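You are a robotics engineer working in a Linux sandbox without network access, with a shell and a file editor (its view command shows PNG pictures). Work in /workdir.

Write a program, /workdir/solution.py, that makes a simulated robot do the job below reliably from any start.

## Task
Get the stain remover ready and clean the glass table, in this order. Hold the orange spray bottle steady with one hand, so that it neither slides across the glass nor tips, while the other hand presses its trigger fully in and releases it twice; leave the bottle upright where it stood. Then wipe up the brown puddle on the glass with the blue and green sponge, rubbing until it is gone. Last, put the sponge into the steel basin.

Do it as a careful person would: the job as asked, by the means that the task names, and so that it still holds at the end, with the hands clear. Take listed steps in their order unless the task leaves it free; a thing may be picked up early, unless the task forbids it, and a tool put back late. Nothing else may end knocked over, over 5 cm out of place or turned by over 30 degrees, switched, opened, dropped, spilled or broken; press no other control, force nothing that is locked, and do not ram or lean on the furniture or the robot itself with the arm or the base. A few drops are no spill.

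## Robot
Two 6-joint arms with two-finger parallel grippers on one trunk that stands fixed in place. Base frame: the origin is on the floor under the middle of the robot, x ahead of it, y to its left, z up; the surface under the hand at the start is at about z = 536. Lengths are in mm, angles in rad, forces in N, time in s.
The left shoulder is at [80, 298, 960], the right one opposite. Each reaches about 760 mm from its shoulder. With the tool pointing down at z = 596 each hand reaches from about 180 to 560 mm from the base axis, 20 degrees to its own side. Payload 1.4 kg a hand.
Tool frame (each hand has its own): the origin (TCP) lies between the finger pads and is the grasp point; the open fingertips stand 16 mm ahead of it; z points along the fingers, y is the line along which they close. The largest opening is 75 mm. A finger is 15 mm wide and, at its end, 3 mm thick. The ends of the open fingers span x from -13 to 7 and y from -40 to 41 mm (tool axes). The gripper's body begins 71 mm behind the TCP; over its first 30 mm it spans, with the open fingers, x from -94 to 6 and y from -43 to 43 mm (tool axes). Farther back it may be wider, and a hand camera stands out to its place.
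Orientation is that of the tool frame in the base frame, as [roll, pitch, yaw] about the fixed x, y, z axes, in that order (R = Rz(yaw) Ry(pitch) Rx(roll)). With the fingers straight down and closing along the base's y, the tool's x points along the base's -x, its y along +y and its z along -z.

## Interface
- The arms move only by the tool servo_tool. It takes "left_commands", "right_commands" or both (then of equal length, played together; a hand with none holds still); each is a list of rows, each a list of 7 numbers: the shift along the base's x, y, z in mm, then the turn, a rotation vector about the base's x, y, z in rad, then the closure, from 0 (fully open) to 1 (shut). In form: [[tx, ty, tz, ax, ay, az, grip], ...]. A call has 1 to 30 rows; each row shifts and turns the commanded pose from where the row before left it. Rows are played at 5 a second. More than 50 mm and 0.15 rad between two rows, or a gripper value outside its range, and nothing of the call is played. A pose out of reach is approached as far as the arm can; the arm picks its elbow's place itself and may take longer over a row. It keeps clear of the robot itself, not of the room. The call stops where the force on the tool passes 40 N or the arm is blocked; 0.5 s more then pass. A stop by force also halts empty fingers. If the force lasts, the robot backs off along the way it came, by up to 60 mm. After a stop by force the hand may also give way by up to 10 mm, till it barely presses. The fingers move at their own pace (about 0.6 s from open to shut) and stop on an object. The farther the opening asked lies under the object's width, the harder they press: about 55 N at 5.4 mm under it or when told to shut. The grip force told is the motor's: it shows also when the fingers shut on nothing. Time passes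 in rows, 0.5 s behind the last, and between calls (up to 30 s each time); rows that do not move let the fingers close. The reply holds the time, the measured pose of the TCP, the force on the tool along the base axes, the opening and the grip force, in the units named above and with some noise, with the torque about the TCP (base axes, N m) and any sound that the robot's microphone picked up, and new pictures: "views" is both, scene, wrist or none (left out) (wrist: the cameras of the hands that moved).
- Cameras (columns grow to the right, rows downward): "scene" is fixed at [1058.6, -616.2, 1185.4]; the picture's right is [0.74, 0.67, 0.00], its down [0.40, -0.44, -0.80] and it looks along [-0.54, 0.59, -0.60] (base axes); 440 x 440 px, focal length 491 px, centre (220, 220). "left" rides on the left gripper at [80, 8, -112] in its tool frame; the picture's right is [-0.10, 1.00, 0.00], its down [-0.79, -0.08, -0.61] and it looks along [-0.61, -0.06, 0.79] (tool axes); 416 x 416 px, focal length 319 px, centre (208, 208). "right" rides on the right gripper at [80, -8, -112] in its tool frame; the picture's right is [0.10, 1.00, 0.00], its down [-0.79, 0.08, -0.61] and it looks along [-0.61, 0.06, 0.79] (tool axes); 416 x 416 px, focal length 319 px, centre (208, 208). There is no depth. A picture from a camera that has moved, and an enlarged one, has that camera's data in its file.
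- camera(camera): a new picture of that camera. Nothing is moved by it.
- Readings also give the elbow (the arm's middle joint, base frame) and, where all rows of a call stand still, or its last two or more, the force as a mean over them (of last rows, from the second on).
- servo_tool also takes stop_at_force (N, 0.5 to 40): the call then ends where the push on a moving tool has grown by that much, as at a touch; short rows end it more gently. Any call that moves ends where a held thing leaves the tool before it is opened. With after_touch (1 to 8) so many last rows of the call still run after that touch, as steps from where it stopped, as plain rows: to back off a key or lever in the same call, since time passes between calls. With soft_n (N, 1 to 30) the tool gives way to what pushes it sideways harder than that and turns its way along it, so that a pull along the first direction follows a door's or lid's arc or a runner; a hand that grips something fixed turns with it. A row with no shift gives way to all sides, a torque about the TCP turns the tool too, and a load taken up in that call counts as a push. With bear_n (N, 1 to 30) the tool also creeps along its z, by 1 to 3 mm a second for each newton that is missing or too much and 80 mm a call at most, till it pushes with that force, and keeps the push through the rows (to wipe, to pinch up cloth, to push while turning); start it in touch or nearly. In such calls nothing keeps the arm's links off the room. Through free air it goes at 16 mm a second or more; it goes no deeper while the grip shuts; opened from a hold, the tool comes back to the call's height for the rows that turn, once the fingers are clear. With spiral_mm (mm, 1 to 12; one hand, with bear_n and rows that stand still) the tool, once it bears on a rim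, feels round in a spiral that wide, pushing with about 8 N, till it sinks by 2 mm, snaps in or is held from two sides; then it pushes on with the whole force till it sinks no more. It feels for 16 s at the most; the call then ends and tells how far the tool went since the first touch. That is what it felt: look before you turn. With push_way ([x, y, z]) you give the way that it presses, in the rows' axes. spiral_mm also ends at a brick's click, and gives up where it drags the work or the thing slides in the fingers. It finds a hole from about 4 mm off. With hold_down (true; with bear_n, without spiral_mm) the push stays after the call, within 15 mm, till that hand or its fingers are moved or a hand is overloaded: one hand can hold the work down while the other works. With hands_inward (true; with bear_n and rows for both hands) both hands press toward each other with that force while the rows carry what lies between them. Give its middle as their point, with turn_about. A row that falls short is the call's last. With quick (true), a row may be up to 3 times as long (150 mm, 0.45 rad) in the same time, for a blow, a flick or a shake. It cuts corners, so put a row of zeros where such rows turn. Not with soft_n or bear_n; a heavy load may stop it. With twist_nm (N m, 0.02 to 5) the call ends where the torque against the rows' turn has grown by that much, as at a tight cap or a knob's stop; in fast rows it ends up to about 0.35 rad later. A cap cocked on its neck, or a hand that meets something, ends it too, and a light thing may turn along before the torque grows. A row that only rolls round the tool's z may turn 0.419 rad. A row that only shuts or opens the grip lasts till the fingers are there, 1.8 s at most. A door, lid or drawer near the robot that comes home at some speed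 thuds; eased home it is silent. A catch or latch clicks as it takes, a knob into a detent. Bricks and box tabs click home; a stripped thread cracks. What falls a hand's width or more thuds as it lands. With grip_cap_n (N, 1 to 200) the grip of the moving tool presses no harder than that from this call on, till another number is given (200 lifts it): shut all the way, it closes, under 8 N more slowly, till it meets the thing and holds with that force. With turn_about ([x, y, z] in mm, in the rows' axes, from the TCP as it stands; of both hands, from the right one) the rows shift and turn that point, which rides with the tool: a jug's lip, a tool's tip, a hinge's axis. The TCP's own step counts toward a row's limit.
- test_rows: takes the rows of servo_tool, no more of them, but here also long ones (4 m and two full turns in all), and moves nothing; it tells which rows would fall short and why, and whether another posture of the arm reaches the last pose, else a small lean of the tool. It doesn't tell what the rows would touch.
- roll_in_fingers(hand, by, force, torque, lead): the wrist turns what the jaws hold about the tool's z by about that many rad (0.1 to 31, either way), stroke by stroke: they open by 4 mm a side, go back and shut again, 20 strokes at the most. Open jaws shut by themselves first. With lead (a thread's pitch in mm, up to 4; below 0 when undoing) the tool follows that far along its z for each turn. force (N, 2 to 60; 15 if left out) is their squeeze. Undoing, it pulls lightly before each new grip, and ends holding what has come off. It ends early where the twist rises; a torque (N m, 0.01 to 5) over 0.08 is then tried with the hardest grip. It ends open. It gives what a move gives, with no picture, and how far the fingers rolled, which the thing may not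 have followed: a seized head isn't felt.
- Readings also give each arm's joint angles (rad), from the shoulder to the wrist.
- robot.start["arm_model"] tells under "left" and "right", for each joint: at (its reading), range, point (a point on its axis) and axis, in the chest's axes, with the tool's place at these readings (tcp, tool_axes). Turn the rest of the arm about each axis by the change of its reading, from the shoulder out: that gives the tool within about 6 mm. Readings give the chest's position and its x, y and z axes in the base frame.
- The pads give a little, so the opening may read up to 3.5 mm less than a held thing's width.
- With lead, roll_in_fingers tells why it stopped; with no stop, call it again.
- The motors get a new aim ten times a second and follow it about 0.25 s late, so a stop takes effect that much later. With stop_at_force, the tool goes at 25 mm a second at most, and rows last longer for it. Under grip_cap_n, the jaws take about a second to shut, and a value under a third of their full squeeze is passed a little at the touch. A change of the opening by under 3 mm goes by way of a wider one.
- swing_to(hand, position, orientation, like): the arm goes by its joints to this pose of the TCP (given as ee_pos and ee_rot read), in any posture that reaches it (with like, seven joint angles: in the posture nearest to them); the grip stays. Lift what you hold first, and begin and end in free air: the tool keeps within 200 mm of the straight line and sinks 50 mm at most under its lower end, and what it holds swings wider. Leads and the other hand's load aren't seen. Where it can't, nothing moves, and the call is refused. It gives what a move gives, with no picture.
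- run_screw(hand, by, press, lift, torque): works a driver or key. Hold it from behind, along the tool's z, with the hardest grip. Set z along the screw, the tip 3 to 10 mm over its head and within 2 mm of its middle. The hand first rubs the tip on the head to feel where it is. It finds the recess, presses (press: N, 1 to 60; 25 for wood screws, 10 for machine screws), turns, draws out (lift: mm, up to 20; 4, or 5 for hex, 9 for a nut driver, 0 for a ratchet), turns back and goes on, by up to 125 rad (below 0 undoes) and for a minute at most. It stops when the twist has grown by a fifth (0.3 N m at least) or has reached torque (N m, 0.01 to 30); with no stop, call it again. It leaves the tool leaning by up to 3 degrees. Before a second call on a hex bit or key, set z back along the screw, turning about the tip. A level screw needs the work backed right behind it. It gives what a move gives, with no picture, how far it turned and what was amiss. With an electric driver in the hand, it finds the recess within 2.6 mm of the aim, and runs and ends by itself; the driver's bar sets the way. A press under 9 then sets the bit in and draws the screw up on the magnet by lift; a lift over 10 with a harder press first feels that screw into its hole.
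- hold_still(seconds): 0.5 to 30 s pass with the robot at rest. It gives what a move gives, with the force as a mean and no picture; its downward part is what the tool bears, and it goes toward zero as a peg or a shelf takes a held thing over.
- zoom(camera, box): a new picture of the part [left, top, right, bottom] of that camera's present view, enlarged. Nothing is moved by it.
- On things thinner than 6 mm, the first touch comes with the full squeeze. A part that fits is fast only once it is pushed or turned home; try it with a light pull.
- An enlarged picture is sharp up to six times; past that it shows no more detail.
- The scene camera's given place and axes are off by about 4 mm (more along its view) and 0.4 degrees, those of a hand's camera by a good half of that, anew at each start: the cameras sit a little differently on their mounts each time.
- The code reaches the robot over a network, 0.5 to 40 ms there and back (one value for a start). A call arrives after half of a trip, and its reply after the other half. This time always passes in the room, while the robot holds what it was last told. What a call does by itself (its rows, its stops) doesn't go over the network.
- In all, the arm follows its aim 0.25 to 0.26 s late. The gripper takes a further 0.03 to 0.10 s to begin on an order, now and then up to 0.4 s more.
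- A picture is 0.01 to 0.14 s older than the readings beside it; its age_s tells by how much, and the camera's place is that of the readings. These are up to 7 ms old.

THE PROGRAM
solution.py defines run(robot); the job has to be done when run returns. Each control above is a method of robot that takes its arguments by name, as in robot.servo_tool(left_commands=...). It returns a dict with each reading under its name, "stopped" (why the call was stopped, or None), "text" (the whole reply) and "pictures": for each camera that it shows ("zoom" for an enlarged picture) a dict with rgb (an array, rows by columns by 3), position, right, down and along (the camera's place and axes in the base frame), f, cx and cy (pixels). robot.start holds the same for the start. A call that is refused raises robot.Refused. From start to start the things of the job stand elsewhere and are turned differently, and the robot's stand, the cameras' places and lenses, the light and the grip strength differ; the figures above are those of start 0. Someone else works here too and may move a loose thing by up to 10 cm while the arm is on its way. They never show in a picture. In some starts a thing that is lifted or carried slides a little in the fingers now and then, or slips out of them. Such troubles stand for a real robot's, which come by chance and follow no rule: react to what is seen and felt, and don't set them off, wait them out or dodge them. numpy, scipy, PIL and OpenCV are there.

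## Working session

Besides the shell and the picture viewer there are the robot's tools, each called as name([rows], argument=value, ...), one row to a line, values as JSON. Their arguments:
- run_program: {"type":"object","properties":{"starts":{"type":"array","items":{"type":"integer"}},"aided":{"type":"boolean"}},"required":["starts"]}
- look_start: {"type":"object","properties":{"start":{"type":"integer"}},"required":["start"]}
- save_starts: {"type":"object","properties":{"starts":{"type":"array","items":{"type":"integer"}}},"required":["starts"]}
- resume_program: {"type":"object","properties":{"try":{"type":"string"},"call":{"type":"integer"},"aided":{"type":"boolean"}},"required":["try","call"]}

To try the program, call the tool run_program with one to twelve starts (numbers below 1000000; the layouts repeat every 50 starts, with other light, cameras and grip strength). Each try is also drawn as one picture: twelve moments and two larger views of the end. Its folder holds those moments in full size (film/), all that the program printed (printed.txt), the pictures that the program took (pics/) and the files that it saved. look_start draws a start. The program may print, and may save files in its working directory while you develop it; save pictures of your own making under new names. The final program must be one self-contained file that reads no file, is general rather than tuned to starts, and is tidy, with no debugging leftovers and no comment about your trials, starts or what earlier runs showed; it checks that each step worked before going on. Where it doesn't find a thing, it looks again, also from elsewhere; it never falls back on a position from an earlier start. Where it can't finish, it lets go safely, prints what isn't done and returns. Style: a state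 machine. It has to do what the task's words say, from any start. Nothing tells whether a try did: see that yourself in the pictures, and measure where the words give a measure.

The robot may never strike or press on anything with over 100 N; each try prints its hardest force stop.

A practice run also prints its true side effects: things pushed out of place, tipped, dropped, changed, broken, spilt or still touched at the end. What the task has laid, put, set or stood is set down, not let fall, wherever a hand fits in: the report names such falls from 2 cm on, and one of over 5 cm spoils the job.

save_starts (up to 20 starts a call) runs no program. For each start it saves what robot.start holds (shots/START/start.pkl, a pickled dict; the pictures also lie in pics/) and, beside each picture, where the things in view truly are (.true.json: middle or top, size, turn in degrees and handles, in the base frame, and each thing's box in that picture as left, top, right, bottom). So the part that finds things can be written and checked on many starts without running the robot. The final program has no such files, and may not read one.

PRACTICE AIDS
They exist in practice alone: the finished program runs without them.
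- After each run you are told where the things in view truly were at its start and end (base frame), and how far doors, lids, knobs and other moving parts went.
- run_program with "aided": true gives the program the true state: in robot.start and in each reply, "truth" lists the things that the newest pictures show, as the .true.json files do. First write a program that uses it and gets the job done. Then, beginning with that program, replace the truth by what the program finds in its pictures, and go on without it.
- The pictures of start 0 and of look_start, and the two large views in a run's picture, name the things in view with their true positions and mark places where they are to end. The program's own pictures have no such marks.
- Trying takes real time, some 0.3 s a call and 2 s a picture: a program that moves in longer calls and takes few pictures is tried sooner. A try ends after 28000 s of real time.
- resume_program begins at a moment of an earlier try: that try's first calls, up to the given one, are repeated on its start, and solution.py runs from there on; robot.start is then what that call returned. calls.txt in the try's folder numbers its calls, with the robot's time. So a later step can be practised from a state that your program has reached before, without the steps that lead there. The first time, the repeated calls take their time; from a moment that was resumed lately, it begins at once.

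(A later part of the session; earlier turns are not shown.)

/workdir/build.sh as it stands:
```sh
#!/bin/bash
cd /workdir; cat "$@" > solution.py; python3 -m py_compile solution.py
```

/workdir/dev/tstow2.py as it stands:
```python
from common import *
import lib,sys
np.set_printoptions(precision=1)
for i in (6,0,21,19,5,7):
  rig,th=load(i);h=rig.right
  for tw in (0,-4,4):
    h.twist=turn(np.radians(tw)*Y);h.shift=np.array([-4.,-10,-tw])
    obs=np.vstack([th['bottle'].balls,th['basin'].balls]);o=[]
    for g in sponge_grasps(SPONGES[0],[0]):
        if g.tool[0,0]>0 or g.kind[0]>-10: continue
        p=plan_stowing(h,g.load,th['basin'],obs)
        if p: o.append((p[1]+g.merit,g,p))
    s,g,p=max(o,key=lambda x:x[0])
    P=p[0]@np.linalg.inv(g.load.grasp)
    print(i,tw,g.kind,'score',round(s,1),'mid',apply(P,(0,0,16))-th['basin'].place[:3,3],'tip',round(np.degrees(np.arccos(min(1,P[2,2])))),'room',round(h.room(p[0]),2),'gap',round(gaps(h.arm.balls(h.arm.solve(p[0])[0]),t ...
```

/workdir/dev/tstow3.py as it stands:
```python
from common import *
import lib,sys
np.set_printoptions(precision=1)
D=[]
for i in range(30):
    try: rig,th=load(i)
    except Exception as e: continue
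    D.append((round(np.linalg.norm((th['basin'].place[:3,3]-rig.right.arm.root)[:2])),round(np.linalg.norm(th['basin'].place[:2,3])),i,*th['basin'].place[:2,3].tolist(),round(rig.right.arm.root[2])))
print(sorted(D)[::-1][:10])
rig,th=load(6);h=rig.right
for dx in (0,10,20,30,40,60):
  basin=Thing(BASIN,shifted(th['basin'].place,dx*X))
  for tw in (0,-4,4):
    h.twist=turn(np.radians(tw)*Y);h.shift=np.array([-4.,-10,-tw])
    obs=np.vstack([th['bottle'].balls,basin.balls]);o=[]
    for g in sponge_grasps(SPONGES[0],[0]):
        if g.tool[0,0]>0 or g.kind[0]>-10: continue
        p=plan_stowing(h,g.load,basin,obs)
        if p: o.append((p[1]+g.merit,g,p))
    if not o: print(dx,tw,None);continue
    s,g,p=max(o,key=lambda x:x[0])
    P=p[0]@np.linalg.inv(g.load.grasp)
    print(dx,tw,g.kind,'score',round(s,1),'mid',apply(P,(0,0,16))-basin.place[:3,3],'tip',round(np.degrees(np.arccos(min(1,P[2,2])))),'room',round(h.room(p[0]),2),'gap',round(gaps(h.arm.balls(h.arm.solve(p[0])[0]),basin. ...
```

View /workdir/runs/068_start406/film.png

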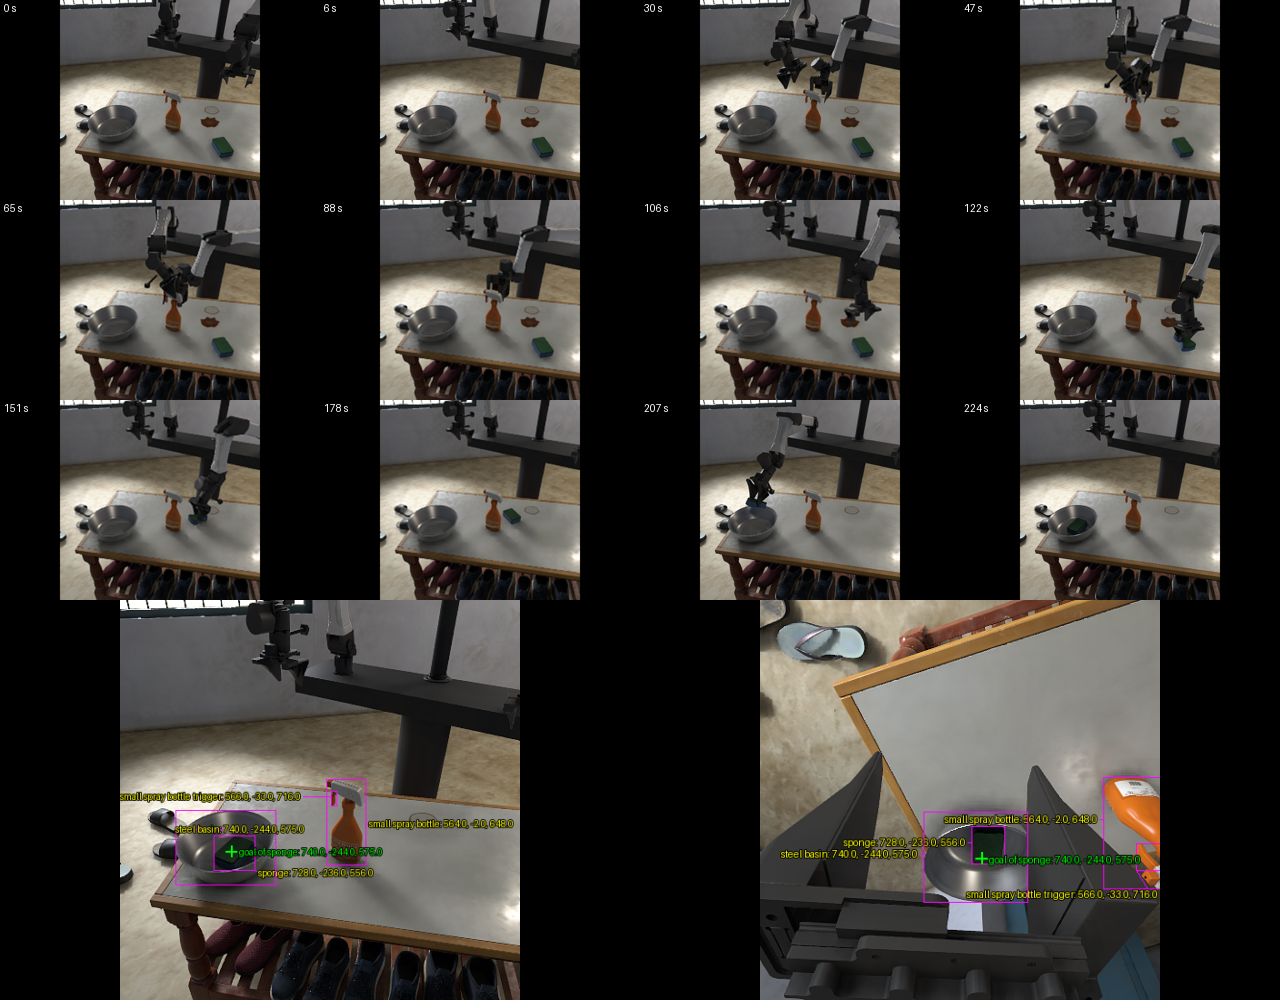

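```bash
cd /workdir/dev; python3 tstow3.py; python3 tstow2.py; sed -n 58,80p ../runs/068_start406/log.txt; tail -8 ../runs/068_start406/moves.txt
```

```text
[(682, 779, 6, 740.0, -244.0, 960), (668, 754, 0, 723.0, -215.0, 960), (653, 767, 19, 713.0, -282.0, 960), (623, 707, 21, 676.0, -208.0, 960), (621, 720, 5, 678.0, -243.0, 960), (615, 737, 13, 675.0, -295.0, 960), (600, 712, 24, 659.0, -270.0, 960), (598, 714, 7, 658.0, -276.0, 960), (579, 666, 17, 632.0, -209.0, 960), (574, 668, 26, 629.0, -226.0, 960)]
0 0 (-20, -15) score -20.9 mid [-22.2  -1.8  44.8] tip 40 room 0.06 gap 14
0 -4 (-20, -15) score -31.0 mid [-34.2  -2.8  54.8] tip 40 room 0.14 gap 13
0 4 (-20, -15) score -15.7 mid [-22.2  -1.8  44.8] tip 40 room 0.11 gap 14
10 0 (-20, -15) score -32.4 mid [-34.2  -2.8  54.8] tip 40 room 0.12 gap 13
10 -4 (-20, -15) score -39.2 mid [-34.2  -2.8  54.8] tip 40 room 0.04 gap 13
10 4 (-20, -15) score -30.3 mid [-33.1  -2.7  52.5] tip 35 room 0.09 gap 16
20 0 (-30, -15) score -45.0 mid [-43.9  -3.5  59.9] tip 30 room 0.12 gap 12
20 -4 (-30, -15) score -51.9 mid [-43.9  -3.5  59.9] tip 30 room 0.04 gap 12
20 4 (-20, -15) score -35.4 mid [-34.2  -2.7  54.8] tip 40 room 0.08 gap 13
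30 0 (-20, -15) score -54.5 mid [-47.2  -3.7  66.8] tip 45 room 0.16 gap 14
30 -4 (-20, -15) score -57.1 mid [-47.2  -3.7  66.8] tip 45 room 0.11 gap 14
30 4 (-30, -15) score -48.0 mid [-43.9  -3.5  59.9] tip 30 room 0.08 gap 12
40 0 (-20, -15) score -60.4 mid [-47.2  -3.7  66.8] tip 45 room 0.07 gap 14
40 -4 None
40 4 (-20, -15) score -56.4 mid [-47.2  -3.7  66.8] tip 45 room 0.12 gap 14
60 0 None
60 -4 None
60 4 None
6 0 (-20, -15) score -20.9 mid [-22.2  -1.8  44.8] tip 40 room 0.06 gap 14
6 -4 (-20, -15) score -31.0 mid [-34.2  -2.8  54.8] tip 40 room 0.14 gap 13
6 4 (-20, -15) score -15.7 mid [-22.2  -1.8  44.8] tip 40 room 0.11 gap 14
0 0 (-30, -15) score -11.7 mid [-19.8  -2.5  39.9] tip 30 room 0.12 gap 13
0 -4 (-20, -15) score -15.9 mid [-22.1  -2.8  44.8] tip 40 room 0.11 gap 14
0 4 (-20, -15) score -9.6 mid [-31.7  -4.1  39.9] tip 30 room 0.16 gap 14
21 0 (-30, 0) score -0.5 mid [-16.   -2.4  30.4] tip 15 room 0.29 gap 14
21 -4 (-30, 0) score -2.1 mid [-16.   -2.4  30.4] tip 15 room 0.18 gap 14
21 4 (-30, 0) score 0.8 mid [-14.6  -2.2  26.7] tip 10 room 0.25 gap 16
19 0 (-30, -15) score -6.3 mid [-29.5  -0.8  33.8] tip 20 room 0.16 gap 13
19 -4 (-30, -15) score -9.7 mid [-20.   -0.5  39.9] tip 30 room 0.2 gap 13
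19 4 (-30, 0) score -3.3 mid [-16.1  -0.4  30.4] tip 15 room 0.12 gap 14
5 0 (-30, 0) score -0.2 mid [-14.7  -1.4  26.7] tip 10 room 0.17 gap 16
5 -4 (-30, 0) score -1.6 mid [-16.1  -1.5  30.4] tip 15 room 0.21 gap 14
5 4 (-30, 0) score 1.4 mid [-14.7  -1.4  26.7] tip 10 room 0.28 gap 16
7 0 (-20, 0) score 2.0 mid [-16.1  -0.6  30.4] tip 15 room 0.26 gap 22
7 -4 (-30, 0) score 1.1 mid [-14.8  -0.6  26.7] tip 10 room 0.25 gap 17
7 4 (-20, 0) score 3.4 mid [-14.8  -0.6  26.7] tip 10 room 0.21 gap 24
     set down at [425.  40. 552.] tip 0 gap 217
     [121] fit blue-green 32 scene [427.4  39.8] 0.95
     [121] fit blue-green 62 scene [454.   58.7] 0.51
[121] t=178 inspect
    stains 0 
[122] t=178 pick
     [126] fit blue-green 32 scene [427.5  39.9] 0.95
     [127] see right blue-green [0.95, 0.95] c0.89 d[-2.3 -4.2 -4.7] r[-2.4  0.9  0.4] rel[-66.2  -5.3 112.8] sh[ -3.9 -20.5  -2.3] tw[-1.3 -0.6  0. ]
     home right [ 9.   0.  22.4] z [0.5, 0.0, -0.87]  room0.48 gap247
     [130] see right blue-green [0.96, 0.96] c0.91 d[-0.4  0.7  0.1] r[0.3 0.  0.3] rel[-19.4  -1.4  70.6] sh[ -3.6 -20.1  -0.4] tw[ 1.  -1.5 -0.4]
     [134] see right blue-green [0.96] c0.92 d[0.3 0.5 0.5] r[ 0.2 -0.1 -0.1] rel[-9.8  0.8 51. ] sh[ -3.6 -20.1  -0.4] tw[ 1.  -1.5 -0.4]
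     [139] see right blue-green [0.96] c0.91 d[ 0.7 -1.3 -0.7] r[ 0.2 -0.1 -0.2] rel[ 8.5  0.9 22.4] sh[ -3.6 -20.1  -0.4] tw[ 1.  -1.5 -0.4]
     miss [ 0.5  0.9 -0.3] [-0.1  0.3  0.2]
    right 38.1 8.6 shift[ -3.6 -20.1  -0.4] twist[ 0.4 -1.4 -0.4]
[142] t=202 stow
     [146] fit orange 224 scene [558.8  -6.8] 0.89
     [146] rim [ 736. -258.] 0.79
     [147] rim [ 738. -258.] 0.73
     set down at [ 714.9 -259.3  588.5] tip 35 gap 14
[154] t=222 verify
     [156] fit orange 224 scene [558.8  -6.9] 0.89
     [156] rim [ 738. -260.] 0.83
     [157] rim [ 738. -258.] 0.75
142 right 5 sum [ 0.9 -0.2 49.1] [ 0.1 -0.3  0.1] from [435.2  67.5 558.8] pos [433.0, 64.7, 599.4] rot [3.121, 0.503, -2.105] q [0.745, 1.353, 0.0, 1.285, 0.026, 1.412, -0.258] F [3.7, 3.9, -4.6] 38.1 8.6 
144 right 24 sum [ 284.4 -308.3   96.1] [ 17.3 -29.8 -55.5] from [435.6  66.9 607. ] pos [719.7, -238.0, 706.8] rot [-3.127, 1.103, -3.058] q [0.099, 1.344, 0.0, 1.178, -0.483, 1.597, 0.007] F [-11.2, -2.2, 4.2] 38.1 8.1 
148 right 10 sum [  -0.8    0.2 -100.7] [-0.2 -0.1  0.3] from [ 719.2 -241.2  701.7] pos [722.1, -238.6, 606.0] rot [-3.128, 1.106, -3.058] q [0.099, 1.723, 0.0, 0.815, -0.501, 1.597, 0.007] F [-12.3, -0.8, 7.8] 38.1 8.2 
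149 right 3 sum [ -0.4   2.1 -13. ] [ 0.  -0.1  0.3] from [ 718.3 -241.1  600.1] pos [721.4, -238.1, 593.8] rot [-3.128, 1.108, -3.058] q [0.099, 1.778, 0.0, 0.747, -0.49, 1.597, 0.007] F [-12.9, -0.5, 8.9] 38.1 7.6 
150 right 1 sum [3.5 0.9 6.7] [ 0.1 -0.6  0. ] from [ 717.9 -239.   587.1] pos [721.5, -236.8, 594.3] rot [-3.128, 1.107, -3.056] q [0.101, 1.777, 0.0, 0.747, -0.487, 1.599, 0.007] F [-3.6, -0.1, 1.9] 38.1 8.1 
151 right 3 sum [0. 0. 0.] [0. 0. 0.] from [ 721.4 -238.1  593.8] pos [721.4, -237.2, 593.9] rot [-3.127, 1.103, -3.056] q [0.101, 1.777, 0.0, 0.744, -0.482, 1.599, 0.007] F [-4.8, -0.1, 2.3] 74.9 0.0 
152 right 12 sum [  1.4   1.  119. ] [-0.  -0.1  0.1] from [ 721.4 -238.1  593.8] pos [722.3, -236.2, 706.5] rot [-3.128, 1.108, -3.054] q [0.103, 1.356, 0.0, 1.161, -0.482, 1.599, 0.007] F [7.4, 0.2, -4.3] 74.9 0.0 
154 right 20 sum [-395.4  -93.3  188.5] [-1.7 63.4 -5.9] from [ 723.1 -237.   713. ] pos [330.7, -329.5, 900.1] rot [-3.14, 0.003, 3.141] q [-0.093, 0.211, 0.0, 1.915, 1.014, 1.573, -0.094] F [8.0, -0.2, 0.2] 74.9 0.0 
```

```bash
cd /workdir; ./build.sh src/[0-9]* dev/log.py; awk 'length>120' src/*
```

```text
(no output)
```

run_program(starts=[522,523,524,525,526,527,528,529,506,521,550,519])

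```text
start 522: the program ran to its end; ended at 261 s after 171 calls; force stops 0; side effects: none; picture: runs/070_start522/film.png
truly, at the start (base frame, mm): small spray bottle middle [562.0, 96.0, 648.0], turned 57.0 degrees; small spray bottle trigger middle [545.0, 71.0, 716.0], turned to -0.0 degrees (shut 0.0, open 20.0); sponge middle [455.0, 252.0, 552.0]; steel basin middle [535.0, -279.0, 575.0], turned 144.0 degrees
truly, at the end (base frame, mm): small spray bottle middle [562.0, 96.0, 648.0], turned 57.0 degrees; small spray bottle trigger middle [546.0, 71.0, 716.0], turned to -0.0 degrees (shut 0.0, open 20.0); sponge middle [532.0, -270.0, 556.0]; steel basin middle [535.0, -279.0, 575.0], turned 144.0 degrees
truly, parts that move: small spray bottle trigger turns from 0 (shut) to 20 (open) degrees: -0 at the start, -0 to 20 on the way, -0 at the end
The job is done.

start 523: the program ran to its end; ended at 247 s after 160 calls; force stops 0; side effects: none; picture: runs/070_start523/film.png
truly, at the start (base frame, mm): small spray bottle middle [517.0, 49.0, 648.0], turned -90.0 degrees; small spray bottle trigger middle [517.0, 79.0, 716.0], turned to -0.0 degrees (shut 0.0, open 20.0); sponge middle [414.0, 334.0, 552.0]; steel basin middle [578.0, -229.0, 575.0], turned 128.0 degrees
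truly, at the end (base frame, mm): small spray bottle middle [517.0, 49.0, 648.0], turned -90.0 degrees; small spray bottle trigger middle [517.0, 80.0, 716.0], turned to -0.0 degrees (shut 0.0, open 20.0); sponge middle [569.0, -215.0, 556.0]; steel basin middle [578.0, -229.0, 575.0], turned 128.0 degrees
truly, parts that move: small spray bottle trigger turns from 0 (shut) to 20 (open) degrees: -0 at the start, -0 to 20 on the way, -0 at the end
The job is done.

start 524: the program ran to its end; ended at 273 s after 210 calls; force stops 0; side effects: none; picture: runs/070_start524/film.png
truly, at the start (base frame, mm): small spray bottle middle [449.0, -118.0, 648.0], turned -81.0 degrees; small spray bottle trigger middle [444.0, -88.0, 716.0], turned to -0.0 degrees (shut 0.0, open 20.0); sponge middle [540.0, 151.0, 552.0]; steel basin middle [659.0, -270.0, 575.0], turned -125.0 degrees
truly, at the end (base frame, mm): small spray bottle middle [446.0, -118.0, 648.0], turned -80.0 degrees; small spray bottle trigger middle [441.0, -87.0, 716.0], turned to -0.0 degrees (shut 0.0, open 20.0); sponge middle [667.0, -272.0, 556.0]; steel basin middle [659.0, -270.0, 575.0], turned -125.0 degrees
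truly, parts that move: small spray bottle trigger turns from 0 (shut) to 20 (open) degrees: -0 at the start, -0 to 20 on the way, -0 at the end
Setback while reaching for the trigger: the left arm has no free route
The job is done.

start 525: the program ran to its end; ended at 302 s after 222 calls; force stops 0; side effects: sponge on the floor; sponge was dropped, not set down; sponge was let fall 47 cm into its place; picture: runs/070_start525/film.png
truly, at the start (base frame, mm): small spray bottle middle [640.0, 29.0, 648.0], turned 131.0 degrees; small spray bottle trigger middle [660.0, 6.0, 716.0], turned to -0.0 degrees (shut 0.0, open 20.0); sponge middle [572.0, 240.0, 552.0]; steel basin middle [526.0, -212.0, 575.0], turned 99.0 degrees
truly, at the end (base frame, mm): small spray bottle middle [640.0, 27.0, 648.0], turned 129.0 degrees; small spray bottle trigger middle [659.0, 3.0, 716.0], turned to -0.0 degrees (shut 0.0, open 20.0); sponge middle [714.0, 340.0, 32.0]; steel basin middle [526.0, -212.0, 575.0], turned 99.0 degrees
truly, parts that move: small spray bottle trigger turns from 0 (shut) to 20 (open) degrees: -0 at the start, -0 to 20 on the way, -0 at the end
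Setback while picking up the sponge: the right hand does not see the blue-green thing where it was
The job is done.

start 526: the program ran to its end; ended at 243 s after 164 calls; force stops 0; side effects: none; picture: runs/070_start526/film.png
truly, at the start (base frame, mm): small spray bottle middle [475.0, 150.0, 648.0], turned 129.0 degrees; small spray bottle trigger middle [494.0, 127.0, 716.0], turned to -0.0 degrees (shut 0.0, open 20.0); sponge middle [443.0, 357.0, 552.0]; steel basin middle [629.0, -226.0, 575.0], turned 16.0 degrees
truly, at the end (base frame, mm): small spray bottle middle [476.0, 149.0, 648.0], turned 129.0 degrees; small spray bottle trigger middle [495.0, 125.0, 716.0], turned to -0.0 degrees (shut 0.0, open 20.0); sponge middle [616.0, -215.0, 556.0]; steel basin middle [629.0, -226.0, 575.0], turned 16.0 degrees
truly, parts that move: small spray bottle trigger turns from 0 (shut) to 20 (open) degrees: -0 at the start, -0 to 20 on the way, -0 at the end
The job is done.

start 527: the program ran to its end; ended at 252 s after 194 calls; force stops 0; side effects: none; picture: runs/070_start527/film.png
truly, at the start (base frame, mm): small spray bottle middle [403.0, -105.0, 648.0], turned 112.0 degrees; small spray bottle trigger middle [414.0, -133.0, 716.0], turned to -0.0 degrees (shut 0.0, open 20.0); sponge middle [481.0, 198.0, 552.0]; steel basin middle [587.0, -387.0, 575.0], turned -136.0 degrees
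truly, at the end (base frame, mm): small spray bottle middle [398.0, -107.0, 648.0], turned 112.0 degrees; small spray bottle trigger middle [410.0, -135.0, 716.0], turned to -0.0 degrees (shut 0.0, open 20.0); sponge middle [572.0, -376.0, 556.0]; steel basin middle [587.0, -387.0, 575.0], turned -136.0 degrees
truly, parts that move: small spray bottle trigger turns from 0 (shut) to 20 (open) degrees: -0 at the start, -0 to 18.7 on the way, -0 at the end
Setback while letting go of the bottle: the right arm fell short
The job is done.

start 528: the program ran to its end; ended at 237 s after 158 calls; force stops 0; side effects: none; picture: runs/070_start528/film.png
truly, at the start (base frame, mm): small spray bottle middle [554.0, 194.0, 648.0], turned -54.0 degrees; small spray bottle trigger middle [536.0, 219.0, 716.0], turned to -0.0 degrees (shut 0.0, open 20.0); sponge middle [573.0, 322.0, 552.0]; steel basin middle [551.0, -226.0, 575.0], turned 146.0 degrees
truly, at the end (base frame, mm): small spray bottle middle [553.0, 193.0, 648.0], turned -54.0 degrees; small spray bottle trigger middle [535.0, 218.0, 716.0], turned to -0.0 degrees (shut 0.0, open 20.0); sponge middle [542.0, -226.0, 556.0]; steel basin middle [551.0, -226.0, 575.0], turned 146.0 degrees
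truly, parts that move: small spray bottle trigger turns from 0 (shut) to 20 (open) degrees: -0 at the start, -0 to 20 on the way, -0 at the end
The job is done.

start 529: the program ran to its end; ended at 228 s after 145 calls; force stops 0; side effects: none; picture: runs/070_start529/film.png
truly, at the start (base frame, mm): small spray bottle middle [580.0, -32.0, 648.0], turned -27.0 degrees; small spray bottle trigger middle [553.0, -19.0, 716.0], turned to -0.0 degrees (shut 0.0, open 20.0); sponge middle [506.0, 186.0, 552.0]; steel basin middle [465.0, -240.0, 575.0], turned 178.0 degrees
truly, at the end (base frame, mm): small spray bottle middle [580.0, -33.0, 648.0], turned -26.0 degrees; small spray bottle trigger middle [552.0, -20.0, 716.0], turned to -0.0 degrees (shut 0.0, open 20.0); sponge middle [466.0, -230.0, 556.0]; steel basin middle [465.0, -240.0, 575.0], turned 178.0 degrees
truly, parts that move: small spray bottle trigger turns from 0 (shut) to 20 (open) degrees: -0 at the start, -0 to 20 on the way, -0 at the end
The job is done.

start 506: the program ran to its end; ended at 223 s after 158 calls; force stops 0; side effects: none; picture: runs/070_start506/film.png
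truly, at the start (base frame, mm): small spray bottle middle [565.0, -3.0, 648.0], turned 93.0 degrees; small spray bottle trigger middle [566.0, -33.0, 716.0], turned to -0.0 degrees (shut 0.0, open 20.0); sponge middle [568.0, 272.0, 552.0]; steel basin middle [740.0, -244.0, 575.0], turned -120.0 degrees
truly, at the end (base frame, mm): small spray bottle middle [563.0, -2.0, 648.0], turned 92.0 degrees; small spray bottle trigger middle [565.0, -33.0, 716.0], turned to -0.0 degrees (shut 0.0, open 20.0); sponge middle [744.0, -241.0, 556.0]; steel basin middle [740.0, -244.0, 575.0], turned -120.0 degrees
truly, parts that move: small spray bottle trigger turns from 0 (shut) to 20 (open) degrees: -0 at the start, -0 to 20 on the way, -0 at the end
The job is done.

start 521: the program ran to its end; ended at 208 s after 148 calls; force stops 0; side effects: sponge was let fall 3 cm into its place; picture: runs/070_start521/film.png
truly, at the start (base frame, mm): small spray bottle middle [410.0, -121.0, 648.0], turned 152.0 degrees; small spray bottle trigger middle [437.0, -135.0, 716.0], turned to -0.0 degrees (shut 0.0, open 20.0); sponge middle [626.0, 228.0, 552.0]; steel basin middle [676.0, -208.0, 575.0], turned 2.0 degrees
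truly, at the end (base frame, mm): small spray bottle middle [412.0, -119.0, 648.0], turned 152.0 degrees; small spray bottle trigger middle [439.0, -133.0, 716.0], turned to -0.0 degrees (shut 0.0, open 20.0); sponge middle [661.0, -218.0, 556.0]; steel basin middle [676.0, -208.0, 575.0], turned 2.0 degrees
truly, parts that move: small spray bottle trigger turns from 0 (shut) to 20 (open) degrees: -0 at the start, -0 to 20 on the way, -0 at the end
The job is done.

start 550: the program ran to its end; ended at 214 s after 151 calls; force stops 0; side effects: sponge was let fall 2 cm into its place; picture: runs/070_start550/film.png
truly, at the start (base frame, mm): small spray bottle middle [575.0, 165.0, 648.0], turned -177.0 degrees; small spray bottle trigger middle [605.0, 167.0, 716.0], turned to -0.0 degrees (shut 0.0, open 20.0); sponge middle [509.0, 298.0, 552.0]; steel basin middle [723.0, -215.0, 575.0], turned 119.0 degrees
truly, at the end (base frame, mm): small spray bottle middle [574.0, 167.0, 648.0], turned -176.0 degrees; small spray bottle trigger middle [604.0, 169.0, 716.0], turned to -0.0 degrees (shut 0.0, open 20.0); sponge middle [726.0, -211.0, 556.0]; steel basin middle [723.0, -215.0, 575.0], turned 119.0 degrees
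truly, parts that move: small spray bottle trigger turns from 0 (shut) to 20 (open) degrees: -0 at the start, -0 to 20 on the way, -0 at the end
The job is done.

start 519: the program ran to its end; ended at 249 s after 173 calls; force stops 0; side effects: none; picture: runs/070_start519/film.png
truly, at the start (base frame, mm): small spray bottle middle [472.0, -128.0, 648.0], turned 38.0 degrees; small spray bottle trigger middle [448.0, -146.0, 716.0], turned to -0.0 degrees (shut 0.0, open 20.0); sponge middle [423.0, 320.0, 552.0]; steel basin middle [713.0, -282.0, 575.0], turned 147.0 degrees
truly, at the end (base frame, mm): small spray bottle middle [471.0, -126.0, 648.0], turned 38.0 degrees; small spray bottle trigger middle [447.0, -145.0, 716.0], turned to -0.0 degrees (shut 0.0, open 20.0); sponge middle [692.0, -283.0, 556.0]; steel basin middle [713.0, -282.0, 575.0], turned 147.0 degrees
truly, parts that move: small spray bottle trigger turns from 0 (shut) to 20 (open) degrees: -0 at the start, -0 to 20 on the way, -0 at the end
The job is done.
```

```bash
cd /workdir; cut -c1-260 runs/070_start525/log.txt | sed -n '36,200p'
```

```text
     home right [ 15.6  -7.8 149.8] z [-0.12, 0.95, -0.28] (-1, 16,  7, -0) m 3.9 room0.38 gap8
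     [58] see right orange [0.96, 0.96] c0.92 d[ 2.3 -3.   1. ] r[ 0.6 -0.5  0.7] rel[ 16.6 -59.4 164.3] sh[-7.9 10.3 12.9] tw[ 3.2 -3.8  0.2]
     [62] see right orange [0.96] c0.92 d[ 0.2  0.8 -1. ] r[ 0.4 -0.1  0.1] rel[ 20.5 -47.  161.2] sh[-7.9 10.3 12.9] tw[ 3.2 -3.8  0.2]
     [65] see right orange [0.96] c0.93 d[ 0.1  1.  -0.6] r[ 0.2 -0.2  0. ] rel[ 19.7 -29.3 157.1] sh[-7.9 10.3 12.9] tw[ 3.2 -3.8  0.2]
     [70] see right orange [0.94] c0.93 d[0.8 0.9 0.5] r[-0.2 -0.2 -0.3] rel[ 15.5  -9.5 147.7] sh[-7.9 10.3 12.9] tw[ 3.2 -3.8  0.2]
     [75] see right orange [0.94] c0.91 d[-0.2 -0.4 -0.9] r[-0.1  0.1 -0.2] rel[ 16.   -7.8 149.3] sh[-7.9 10.3 12.9] tw[ 3.2 -3.8  0.2]
     miss [ 0.4 -0.4  0. ] [-0.   0.2  0.1]
[75] t=74 pump
     trigger 51.0 27.3 61.9 51.5 None None
     trigger 75.0 0.0 61.9 51.5 None None
     [79] see right orange [0.93] c0.91 d[ 0.2 -2.6  0. ] r[ 0.  -0.2 -0.5] rel[ 14.4  -7.7 149.8] sh[-7.9 10.3 12.9] tw[ 3.2 -3.8  0.2]
[79] t=80 pump
     trigger 51.4 27.5 61.9 51.5 None None
     trigger 74.9 0.1 61.9 51.5 None None
[82] t=87 release
     [89] see left orange [0.95, 0.95] c0.90 d[ 2.3  1.5 -2.8] r[ 1.   1.3 -0.3] rel[-83.1  -5.6 214.5] sh[  8.3   9.  -16.2] tw[2.9 3.4 2. ]
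[94] t=109 find_puddle
    stains 6816 [408.2 160.2 536. ]
[96] t=109 pick
     [100] fit blue-green 32 scene [571.1 245.3] 0.97
     [101] see left blue-green [0.97, 0.97] c0.94 d[  5.8   2.7 -11.7] r[-0.2  0.5  3.1] rel[-71.2   9.3 139.5] sh[  8.3   9.  -16.2] tw[2.9 3.4 2. ]
     home left [-5.5  0.  22.4] z [0.34, 0.0, -0.94]  room0.27 gap525
     [104] see left blue-green [0.98, 0.98] c0.95 d[ 0.6  0.6 -0.3] r[0.2 0.2 0.2] rel[-25.5  -3.5  75.3] sh[-1.5  8.5 -5.1] tw[ 3.2  2.8 -1.1]
     [106] see left blue-green [0.98] c0.96 d[ 0.3  1.1 -0.2] r[0.  0.2 0.2] rel[-18.6   0.5  56. ] sh[-1.5  8.5 -5.1] tw[ 3.2  2.8 -1.1]
     [113] see left blue-green [0.97] c0.94 d[ 0.8 -0.9  0.4] r[ 0.2 -0.1 -0. ] rel[-4.1  0.7 23.2] sh[-1.5  8.5 -5.1] tw[ 3.2  2.8 -1.1]
     miss [-1.6  0.7 -0.2] [-0.2 -0.  -0. ]
   ! call 115 stopped in row 2 (left hand): the held thing left the tool; the commanded pose is now the measured one
    left 37.8 7.0 shift[-1.5  8.5 -4.9] twist[ 2.7  2.5 -1.1]
[117] t=135 wipe
     [119] fit orange 224 scene [634.8  38.3] 0.85
     [119] rim [ 466. -206.] 0.34
     [120] rim [ 466. -204.] 0.36
     wipe plan 1704 covered 1.0 rows 96
    left 37.6 7.3 shift[-1.5  8.5 -4.9] twist[ 2.7  2.5 -1.1]
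[129] t=166 hand_over
     set down at [425. -35. 552.] tip 0 gap 34
     [140] fit blue-green 32 scene [798.2 571. ] 0.42
     [140] fit blue-green 62 scene [795.3 568.1] 0.49
     [141] fit blue-green 32 scene [816.4 605.4] 0.47
     [141] fit blue-green 62 scene [802.1 580.2] 0.52
     [142] fit blue-green 32 scene [701.3 407. ] 0.44
     [142] fit blue-green 62 scene [683.4 360.8] 0.59
     lookout for 103 points
     [145] see left orange [0.84, 0.84] c0.89 d[-5.9 -5.2 -1.1] r[-0.   0.8  0.1] rel[-129.3  -89.3  297.5] sh[-1.5  8.5 -4.9] tw[ 2.7  2.5 -1.1]
     [147] fit blue-green 32 hand [435.5 -27. ] 0.94
     [147] fit blue-green 62 hand [435.1   3.4] 0.57
[147] t=214 inspect
    stains 0 
[148] t=214 pick
     [152] fit blue-green 32 scene [433.9 -24.9] 0.95
     [153] see right blue-green [0.8, 0.79] c0.83 d[-7.   5.2 16.2] r[ 0.9 -0.5  2. ] rel[-71.   -7.3 110.6] sh[-7.9 10.3 12.9] tw[ 3.2 -3.8  0.2]
     home right [-5.5  0.  22.4] z [0.34, 0.0, -0.94]  room0.29 gap303
     [156] see right blue-green [0.75, 0.75] c0.82 d[ 0.6 -0.9 -0.4] r[-0.1 -0.   0. ] rel[-25.1   1.7  73.1] sh[-2.2  5.1 -2.7] tw[ 2.3 -3.4 -1.8]
     [159] see right blue-green [0.71] c0.75 d[ 1.1 -1.9 -0.3] r[ 0.6  0.1 -0.1] rel[-14.8  -0.8  54.7] sh[-2.2  5.1 -2.7] tw[ 2.3 -3.4 -1.8]
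     [167] see right blue-green [0.09, 0.09, 0.35] c0.37 d[-32.  -12.5  22.3] r[ 6.3 12.4  6.7] rel[-16.9 -35.3   6.3] sh[-2.2  5.1 -2.7] tw[ 2.3 -3.4 -1.8]
    left 74.8 0.0 shift[ 2.5 13.9 -5.9] twist[ 2.8  1.7 -1.2]
Setback while picking up the sponge: the right hand does not see the blue-green thing where it was
     [169] fit orange 224 scene [634.8  38.3] 0.87
     [169] rim [ 526. -206.] 0.82
     [170] rim [ 526. -206.] 0.82
[175] t=250 survey
     [177] fit orange 224 scene [634.8  38.2] 0.88
     [178] rim [712. 356.] 0.48
     [179] rim [714. 356.] 0.45
     [181] fit blue-green 32 scene [749.  510.1] 0.51
     [181] fit blue-green 62 scene [744.6 480.7] 0.62
     [182] fit blue-green 32 scene [702.1 405.9] 0.43
     [182] fit blue-green 62 scene [683.6 360.3] 0.57
     [183] fit blue-green 32 scene [415.7 -13.8] 0.60
     [183] fit blue-green 62 scene [416.3 -26. ] 0.79
[183] t=250 pick
     [187] fit blue-green 62 scene [744.5 480.4] 0.61
     [188] fit blue-green 62 scene [677.  376.7] 0.54
     [189] fit blue-green 62 scene [416.4 -25.9] 0.78
     [190] see left blue-green [0.95, 0.95] c0.91 d[  0.1 -12.   -7. ] r[-2.  -1.6  0.2] rel[ 94.   -7.9 152. ] sh[ 2.5 13.9 -5.9] tw[ 2.8  1.7 -1.2]
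     home left [ 6.   0.  52.4] z [-0.5, 0.0, -0.87]  room0.76 gap369
     [193] see left blue-green [0.97, 0.96] c0.96 d[-0.3 -0.4  9.7] r[-0.1  0.5 -0.3] rel[33.1 -1.6 92.4] sh[ 5.9 21.9  5.4] tw[ 4.8  3.3 -1.5]
     [196] see left blue-green [0.96] c0.96 d[0.3 0.4 1.6] r[ 0.  -0.   0.2] rel[22.7 -1.3 81.3] sh[ 5.9 21.9  5.4] tw[ 4.8  3.3 -1.5]
     [200] see left blue-green [0.96] c0.96 d[0.7 0.8 3.3] r[ 0.8  0.5 -0.2] rel[ 6.4  1.9 48.4] sh[ 5.9 21.9  5.4] tw[ 4.8  3.3 -1.5]
     [203] see left blue-green [0.96] c0.96 d[-0.3  0.1 -0.7] r[ 0.3  0.3 -0.1] rel[ 5.5  0.7 52.8] sh[ 5.9 21.9  5.4] tw[ 4.8  3.3 -1.5]
     miss [-0.6 -0.7 -0.1] [-0.6 -0.3  0.2]
    left 20.5 7.3 shift[ 5.9 21.9 -8.6] twist[ 3.7  2.1 -1.4]
[206] t=282 stow
     [210] fit orange 224 scene [634.8  38.2] 0.88
     [210] rim [712. 356.] 0.52
     [211] rim [714. 356.] 0.50
     set down at [709.9 355.6 566.4] tip 15 gap 29
[218] t=300 verify
     [220] fit orange 224 scene [634.8  38.3] 0.88
     [220] rim [712. 356.] 0.50
     [221] rim [714. 356.] 0.46
The job is done.
```

View /workdir/runs/070_start525/film.png

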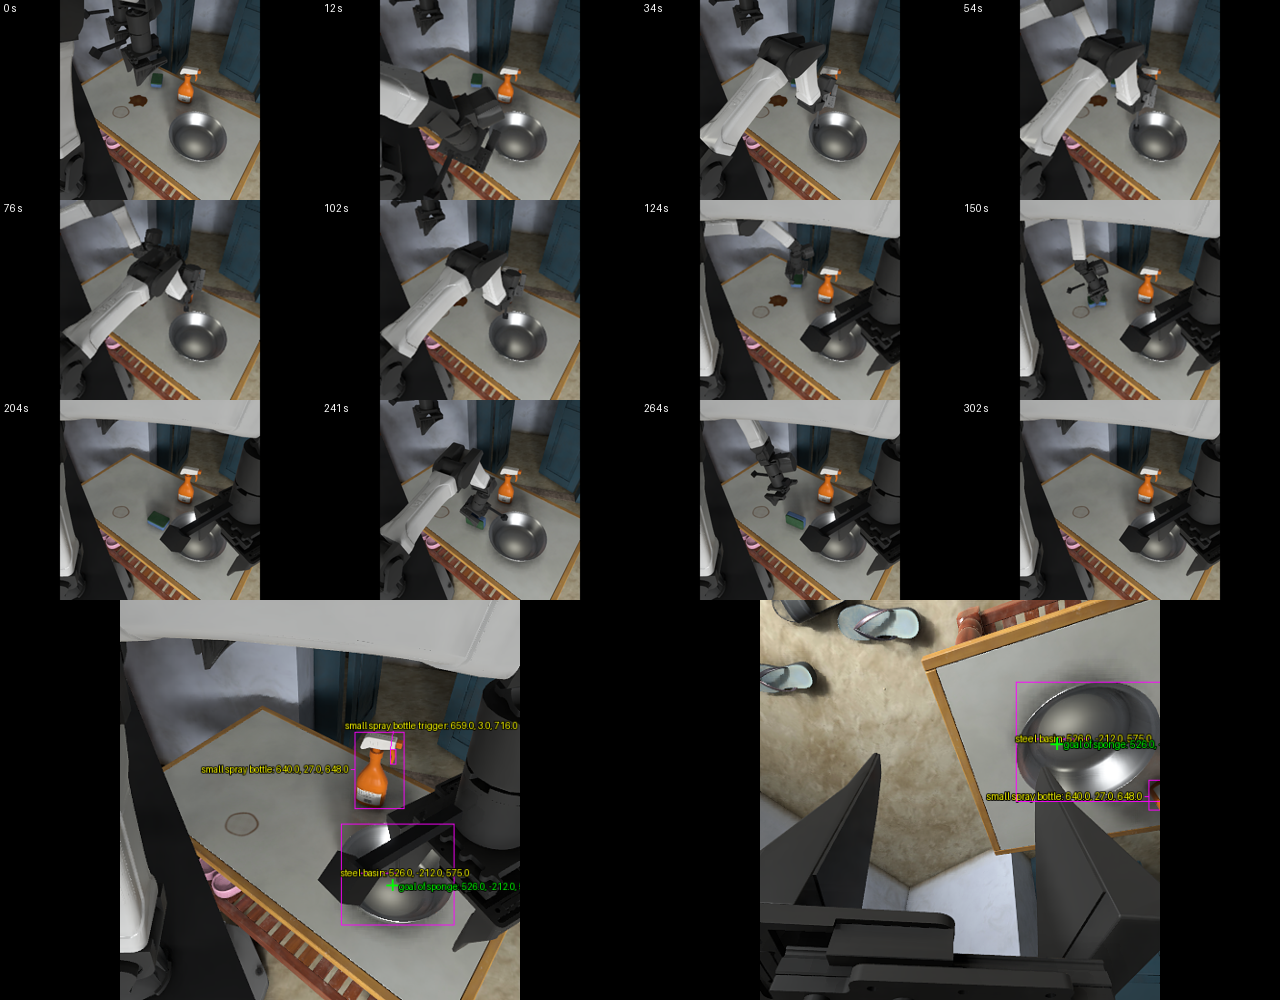

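```bash
cd /workdir; cut -c1-200 runs/070_start525/log.txt | sed -n '1,22p'; grep -n "^1[56][0-9] " runs/070_start525/moves.txt | cut -c1-330; ls runs/070_start525/pics | grep png | tr '\n' ' '; cd dev; cat tsee.py; python3 tsee.py 070_start525:153 070_start525:156 070_start525:159 070_start525:167
```

```text
[0] t=0 survey
     [6] fit orange 224 scene [635.   40.7] 0.88
     [7] rim [ 522. -208.] 0.37
     [8] rim [ 500. -212.] 0.36
     lookout for 87 points
   ! text 9 test_rows right hand would fall short: row 16 (row 16: the arm would meet the robot's body; short by 7.0 mm and 0.017 rad; no clear posture reaches the last pose from here; it does with th
   ! text 10 test_rows right hand would fall short: row 13, 14, 15, 16, 17 (row 13: the arm would meet the robot's body; short by 6.0 mm and 0.017 rad; no clear posture reaches the last pose from here
   ! text 11 test_rows right hand would fall short: row 16 (row 16: the arm would meet the robot's body; short by 7.0 mm and 0.017 rad; no clear posture reaches the last pose from here; it does with t
   ! text 12 test_rows right hand would fall short: row 13, 14, 15, 16, 17 (row 13: the arm would meet the robot's body; short by 6.0 mm and 0.017 rad; no clear posture reaches the last pose from here
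   ! text 13 test_rows right hand would fall short: row 16, 17 (row 16: the arm would meet the robot's body; short by 11.0 mm and 0.017 rad; no clear posture reaches the last pose from here; it does w
   ! text 14 test_rows right hand would fall short: row 14, 15, 16, 17, 18 (row 14: the arm would meet the robot's body; short by 12.0 mm and 0.017 rad; no clear posture reaches the last pose from her
     [17] see right orange [0.84, 0.84] c0.67 d[-22.1   9.6 -16. ] r[2.9 2.7 0.1] rel[  28.8 -525.4  317.8] sh[0. 0. 0.] tw[0. 0. 0.]
     [19] rim [ 536. -206.] 0.60
     [21] fit blue-green 32 scene [571.  245.1] 0.98
     [21] fit blue-green 62 scene [562.8 230.3] 0.49
[21] t=16 aim
     [25] fit orange 224 scene [ 210.2 -166.2] 0.34
     [26] fit orange 224 scene [ 209.6 -167. ] 0.34
     [27] fit orange 224 scene [ 257.7 -269.1] 0.35
     [28] see right orange [0.2, 0.81] c0.63 d[18.2 -8.5 -1.4] r[-3.7 -0.1 -1.5] rel[   8.7 -135.2  138.7] sh[13.4 -0.6 16.3] tw[-2.9 -2.7 -0.1]
     [32] fit orange 224 scene [ 210.6 -165.9] 0.34
     [33] fit orange 224 scene [ 209.3 -167.1] 0.33
76:150 right 17 sum [ 145.5  338.9 -357.8] [ 13.3  -0.2 118.5] from [ 328.  -430.1 1003.2] pos [478.5, -90.6, 649.3] rot [3.058, 0.171, -1.08] q [0.496, 1.307, 0.0, 1.068, 0.85, 1.4, -1.58] F [-7.7, -3.9, 3.7] 74.9 0.1 
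77:155 right 4 sum [-31.8  35.5 -39.7] [8.4 5.3 1. ] from [474.5 -90.6 645. ] pos [449.0, -55.7, 611.4] rot [3.046, 0.339, -1.063] q [0.531, 1.391, 0.0, 1.063, 0.78, 1.232, -1.581] F [-2.5, -1.2, 2.4] 74.9 0.1 
78:157 right 3 sum [  1.6   8.3 -16.5] [ 0.5 -0.9 -0.1] from [442.6 -55.8 604.9] pos [449.8, -46.3, 593.0] rot [3.067, 0.344, -1.052] q [0.545, 1.45, 0.0, 1.018, 0.744, 1.225, -1.571] F [-0.3, -0.4, 0.3] 74.9 0.0 
79:158 right 1 sum [4.6 0.6 9.9] [ 0.4 -0.8  0.1] from [445.  -47.  588.3] pos [447.3, -47.8, 592.5] rot [3.068, 0.344, -1.051] q [0.545, 1.438, 0.0, 1.047, 0.724, 1.225, -1.569] F [8.0, 4.1, -6.1] 74.9 0.0 
80:160 right 5 sum [-10.5   6.7 -42.9] [ 0.   1.  -0.2] from [449.8 -46.3 598. ] pos [441.3, -42.0, 565.2] rot [3.054, 0.345, -1.066] q [0.56, 1.534, 0.0, 0.963, 0.717, 1.222, -1.543] F [-3.2, -2.9, 4.8] 75.0 0.3 
81:161 right 1 sum [ 1.3 -0.6 -0.9] [ 0.3 -0.1 -0.2] from [438.9 -40.3 556.6] pos [439.6, -43.7, 562.9] rot [3.044, 0.345, -1.07] q [0.56, 1.543, 0.0, 0.953, 0.728, 1.222, -1.543] F [-9.0, -5.4, 7.2] 75.0 0.6 
82:162 right 1 sum [-4.  -0.2 -2.7] [-0.1  0.3  0.3] from [439.3 -41.8 556.3] pos [437.9, -43.9, 557.9] rot [3.054, 0.349, -1.066] q [0.56, 1.545, 0.0, 0.976, 0.693, 1.218, -1.543] F [-6.2, -3.6, 5.4] 74.9 0.3 
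83:163 right 1 sum [4.7 2.4 3. ] [ 0.1 -0.6  0.1] from [433.8 -43.3 552.7] pos [442.2, -40.3, 558.1] rot [3.072, 0.349, -1.06] q [0.562, 1.552, 0.0, 0.96, 0.688, 1.218, -1.543] F [-7.9, -4.8, 4.2] 74.9 0.0 
84:164 right 1 sum [ 9.5  4.3 12.2] [ 0.7 -1.2 -0.3] from [438.4 -41.  554.9] pos [446.4, -37.6, 561.0] rot [3.08, 0.351, -1.056] q [0.562, 1.552, 0.0, 0.942, 0.695, 1.218, -1.541] F [4.7, 2.2, -4.0] 74.9 0.0 
85:165 right 1 sum [-4.6 -2.8 -2.6] [-0.3  0.6  0.1] from [449.3 -35.8 567.6] pos [444.6, -38.7, 560.3] rot [3.079, 0.351, -1.054] q [0.562, 1.55, 0.0, 0.953, 0.691, 1.218, -1.546] F [4.2, 1.2, -3.8] 74.9 0.0 
86:166 right 1 sum [-3.3 -2.  -4.6] [-0.3  0.6  0.1] from [445.2 -38.3 565.1] pos [442.9, -39.1, 559.0] rot [3.075, 0.351, -1.053] q [0.564, 1.55, 0.0, 0.96, 0.688, 1.218, -1.546] F [0.2, 0.0, -0.9] 74.9 0.0 
000_left.png 000_right.png 000_scene.png 006_scene.png 007_zoom.png 008_scene.png 009_zoom.png 019_right.png 022_scene.png 023_zoom.png 028_scene.png 029_zoom.png 030_zoom.png 031_zoom.png 032_right.png 036_scene.png 037_zoom.png 038_zoom.png 039_zoom.png 040_left.png 044_left.png 046_left.png 049_left.png 053_left.png 058_right.png 062_right.png 066_right.png 071_right.png 074_right.png 080_right.png 085_right.png 090_right.png 103_left.png 111_scene.png 112_zoom.png 116_scene.png 117_zoom.png 118_left.png 121_left.png 123_left.png 131_left.png 137_scene.png 138_zoom.png 139_zoom.png 163_scene.png 164_zoom.png 165_zoom.png 166_zoom.png 169_left.png 172_zoom.png 177_scene.png 178_zoom.png 179_right.png 182_right.png 185_right.png 193_right.png 194_scene.png 195_zoom.png 196_zoom.png 202_scene.png 203_zoom.png 204_scene.png 205_zoom.png 206_scene.png 207_zoom.png 208_zoom.png 209_zoom.png 212_scene.png 213_zoom.png 214_zoom.png 215_zoom.png 216_left.png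 219_left.png 222_left.png 226_left.png 229_left.png 236_scene.png 237_zoom.png 238_zoom.png 246_scene.png 247_zoom.png 248_zoom.png 249_zoom.png from common import *
import sys
def seeview(path):
    d=pickle.load(open(path,'rb'));P=d['place']
    v=View(dict(rgb=d['colour'],position=P[:3,3],right=P[:3,0],down=P[:3,1],along=P[:3,2],f=d['focal'],cx=d['centre'][0],cy=d['centre'][1]));v.seen=d['seen'].astype(np.float32)
    return d,v
if __name__=='__main__':
    ims=[]
    for a in sys.argv[1:]:
        r,n=a.split(':');d,v=seeview(f'/workdir/runs/{r}/see_{int(n):03d}.pkl')
        im=draw(d['colour'],v,BOTTLE if d['tint']=='orange' else SPONGES[0],[d['fit']]);ims.append(im)
    mont(ims,3)
```

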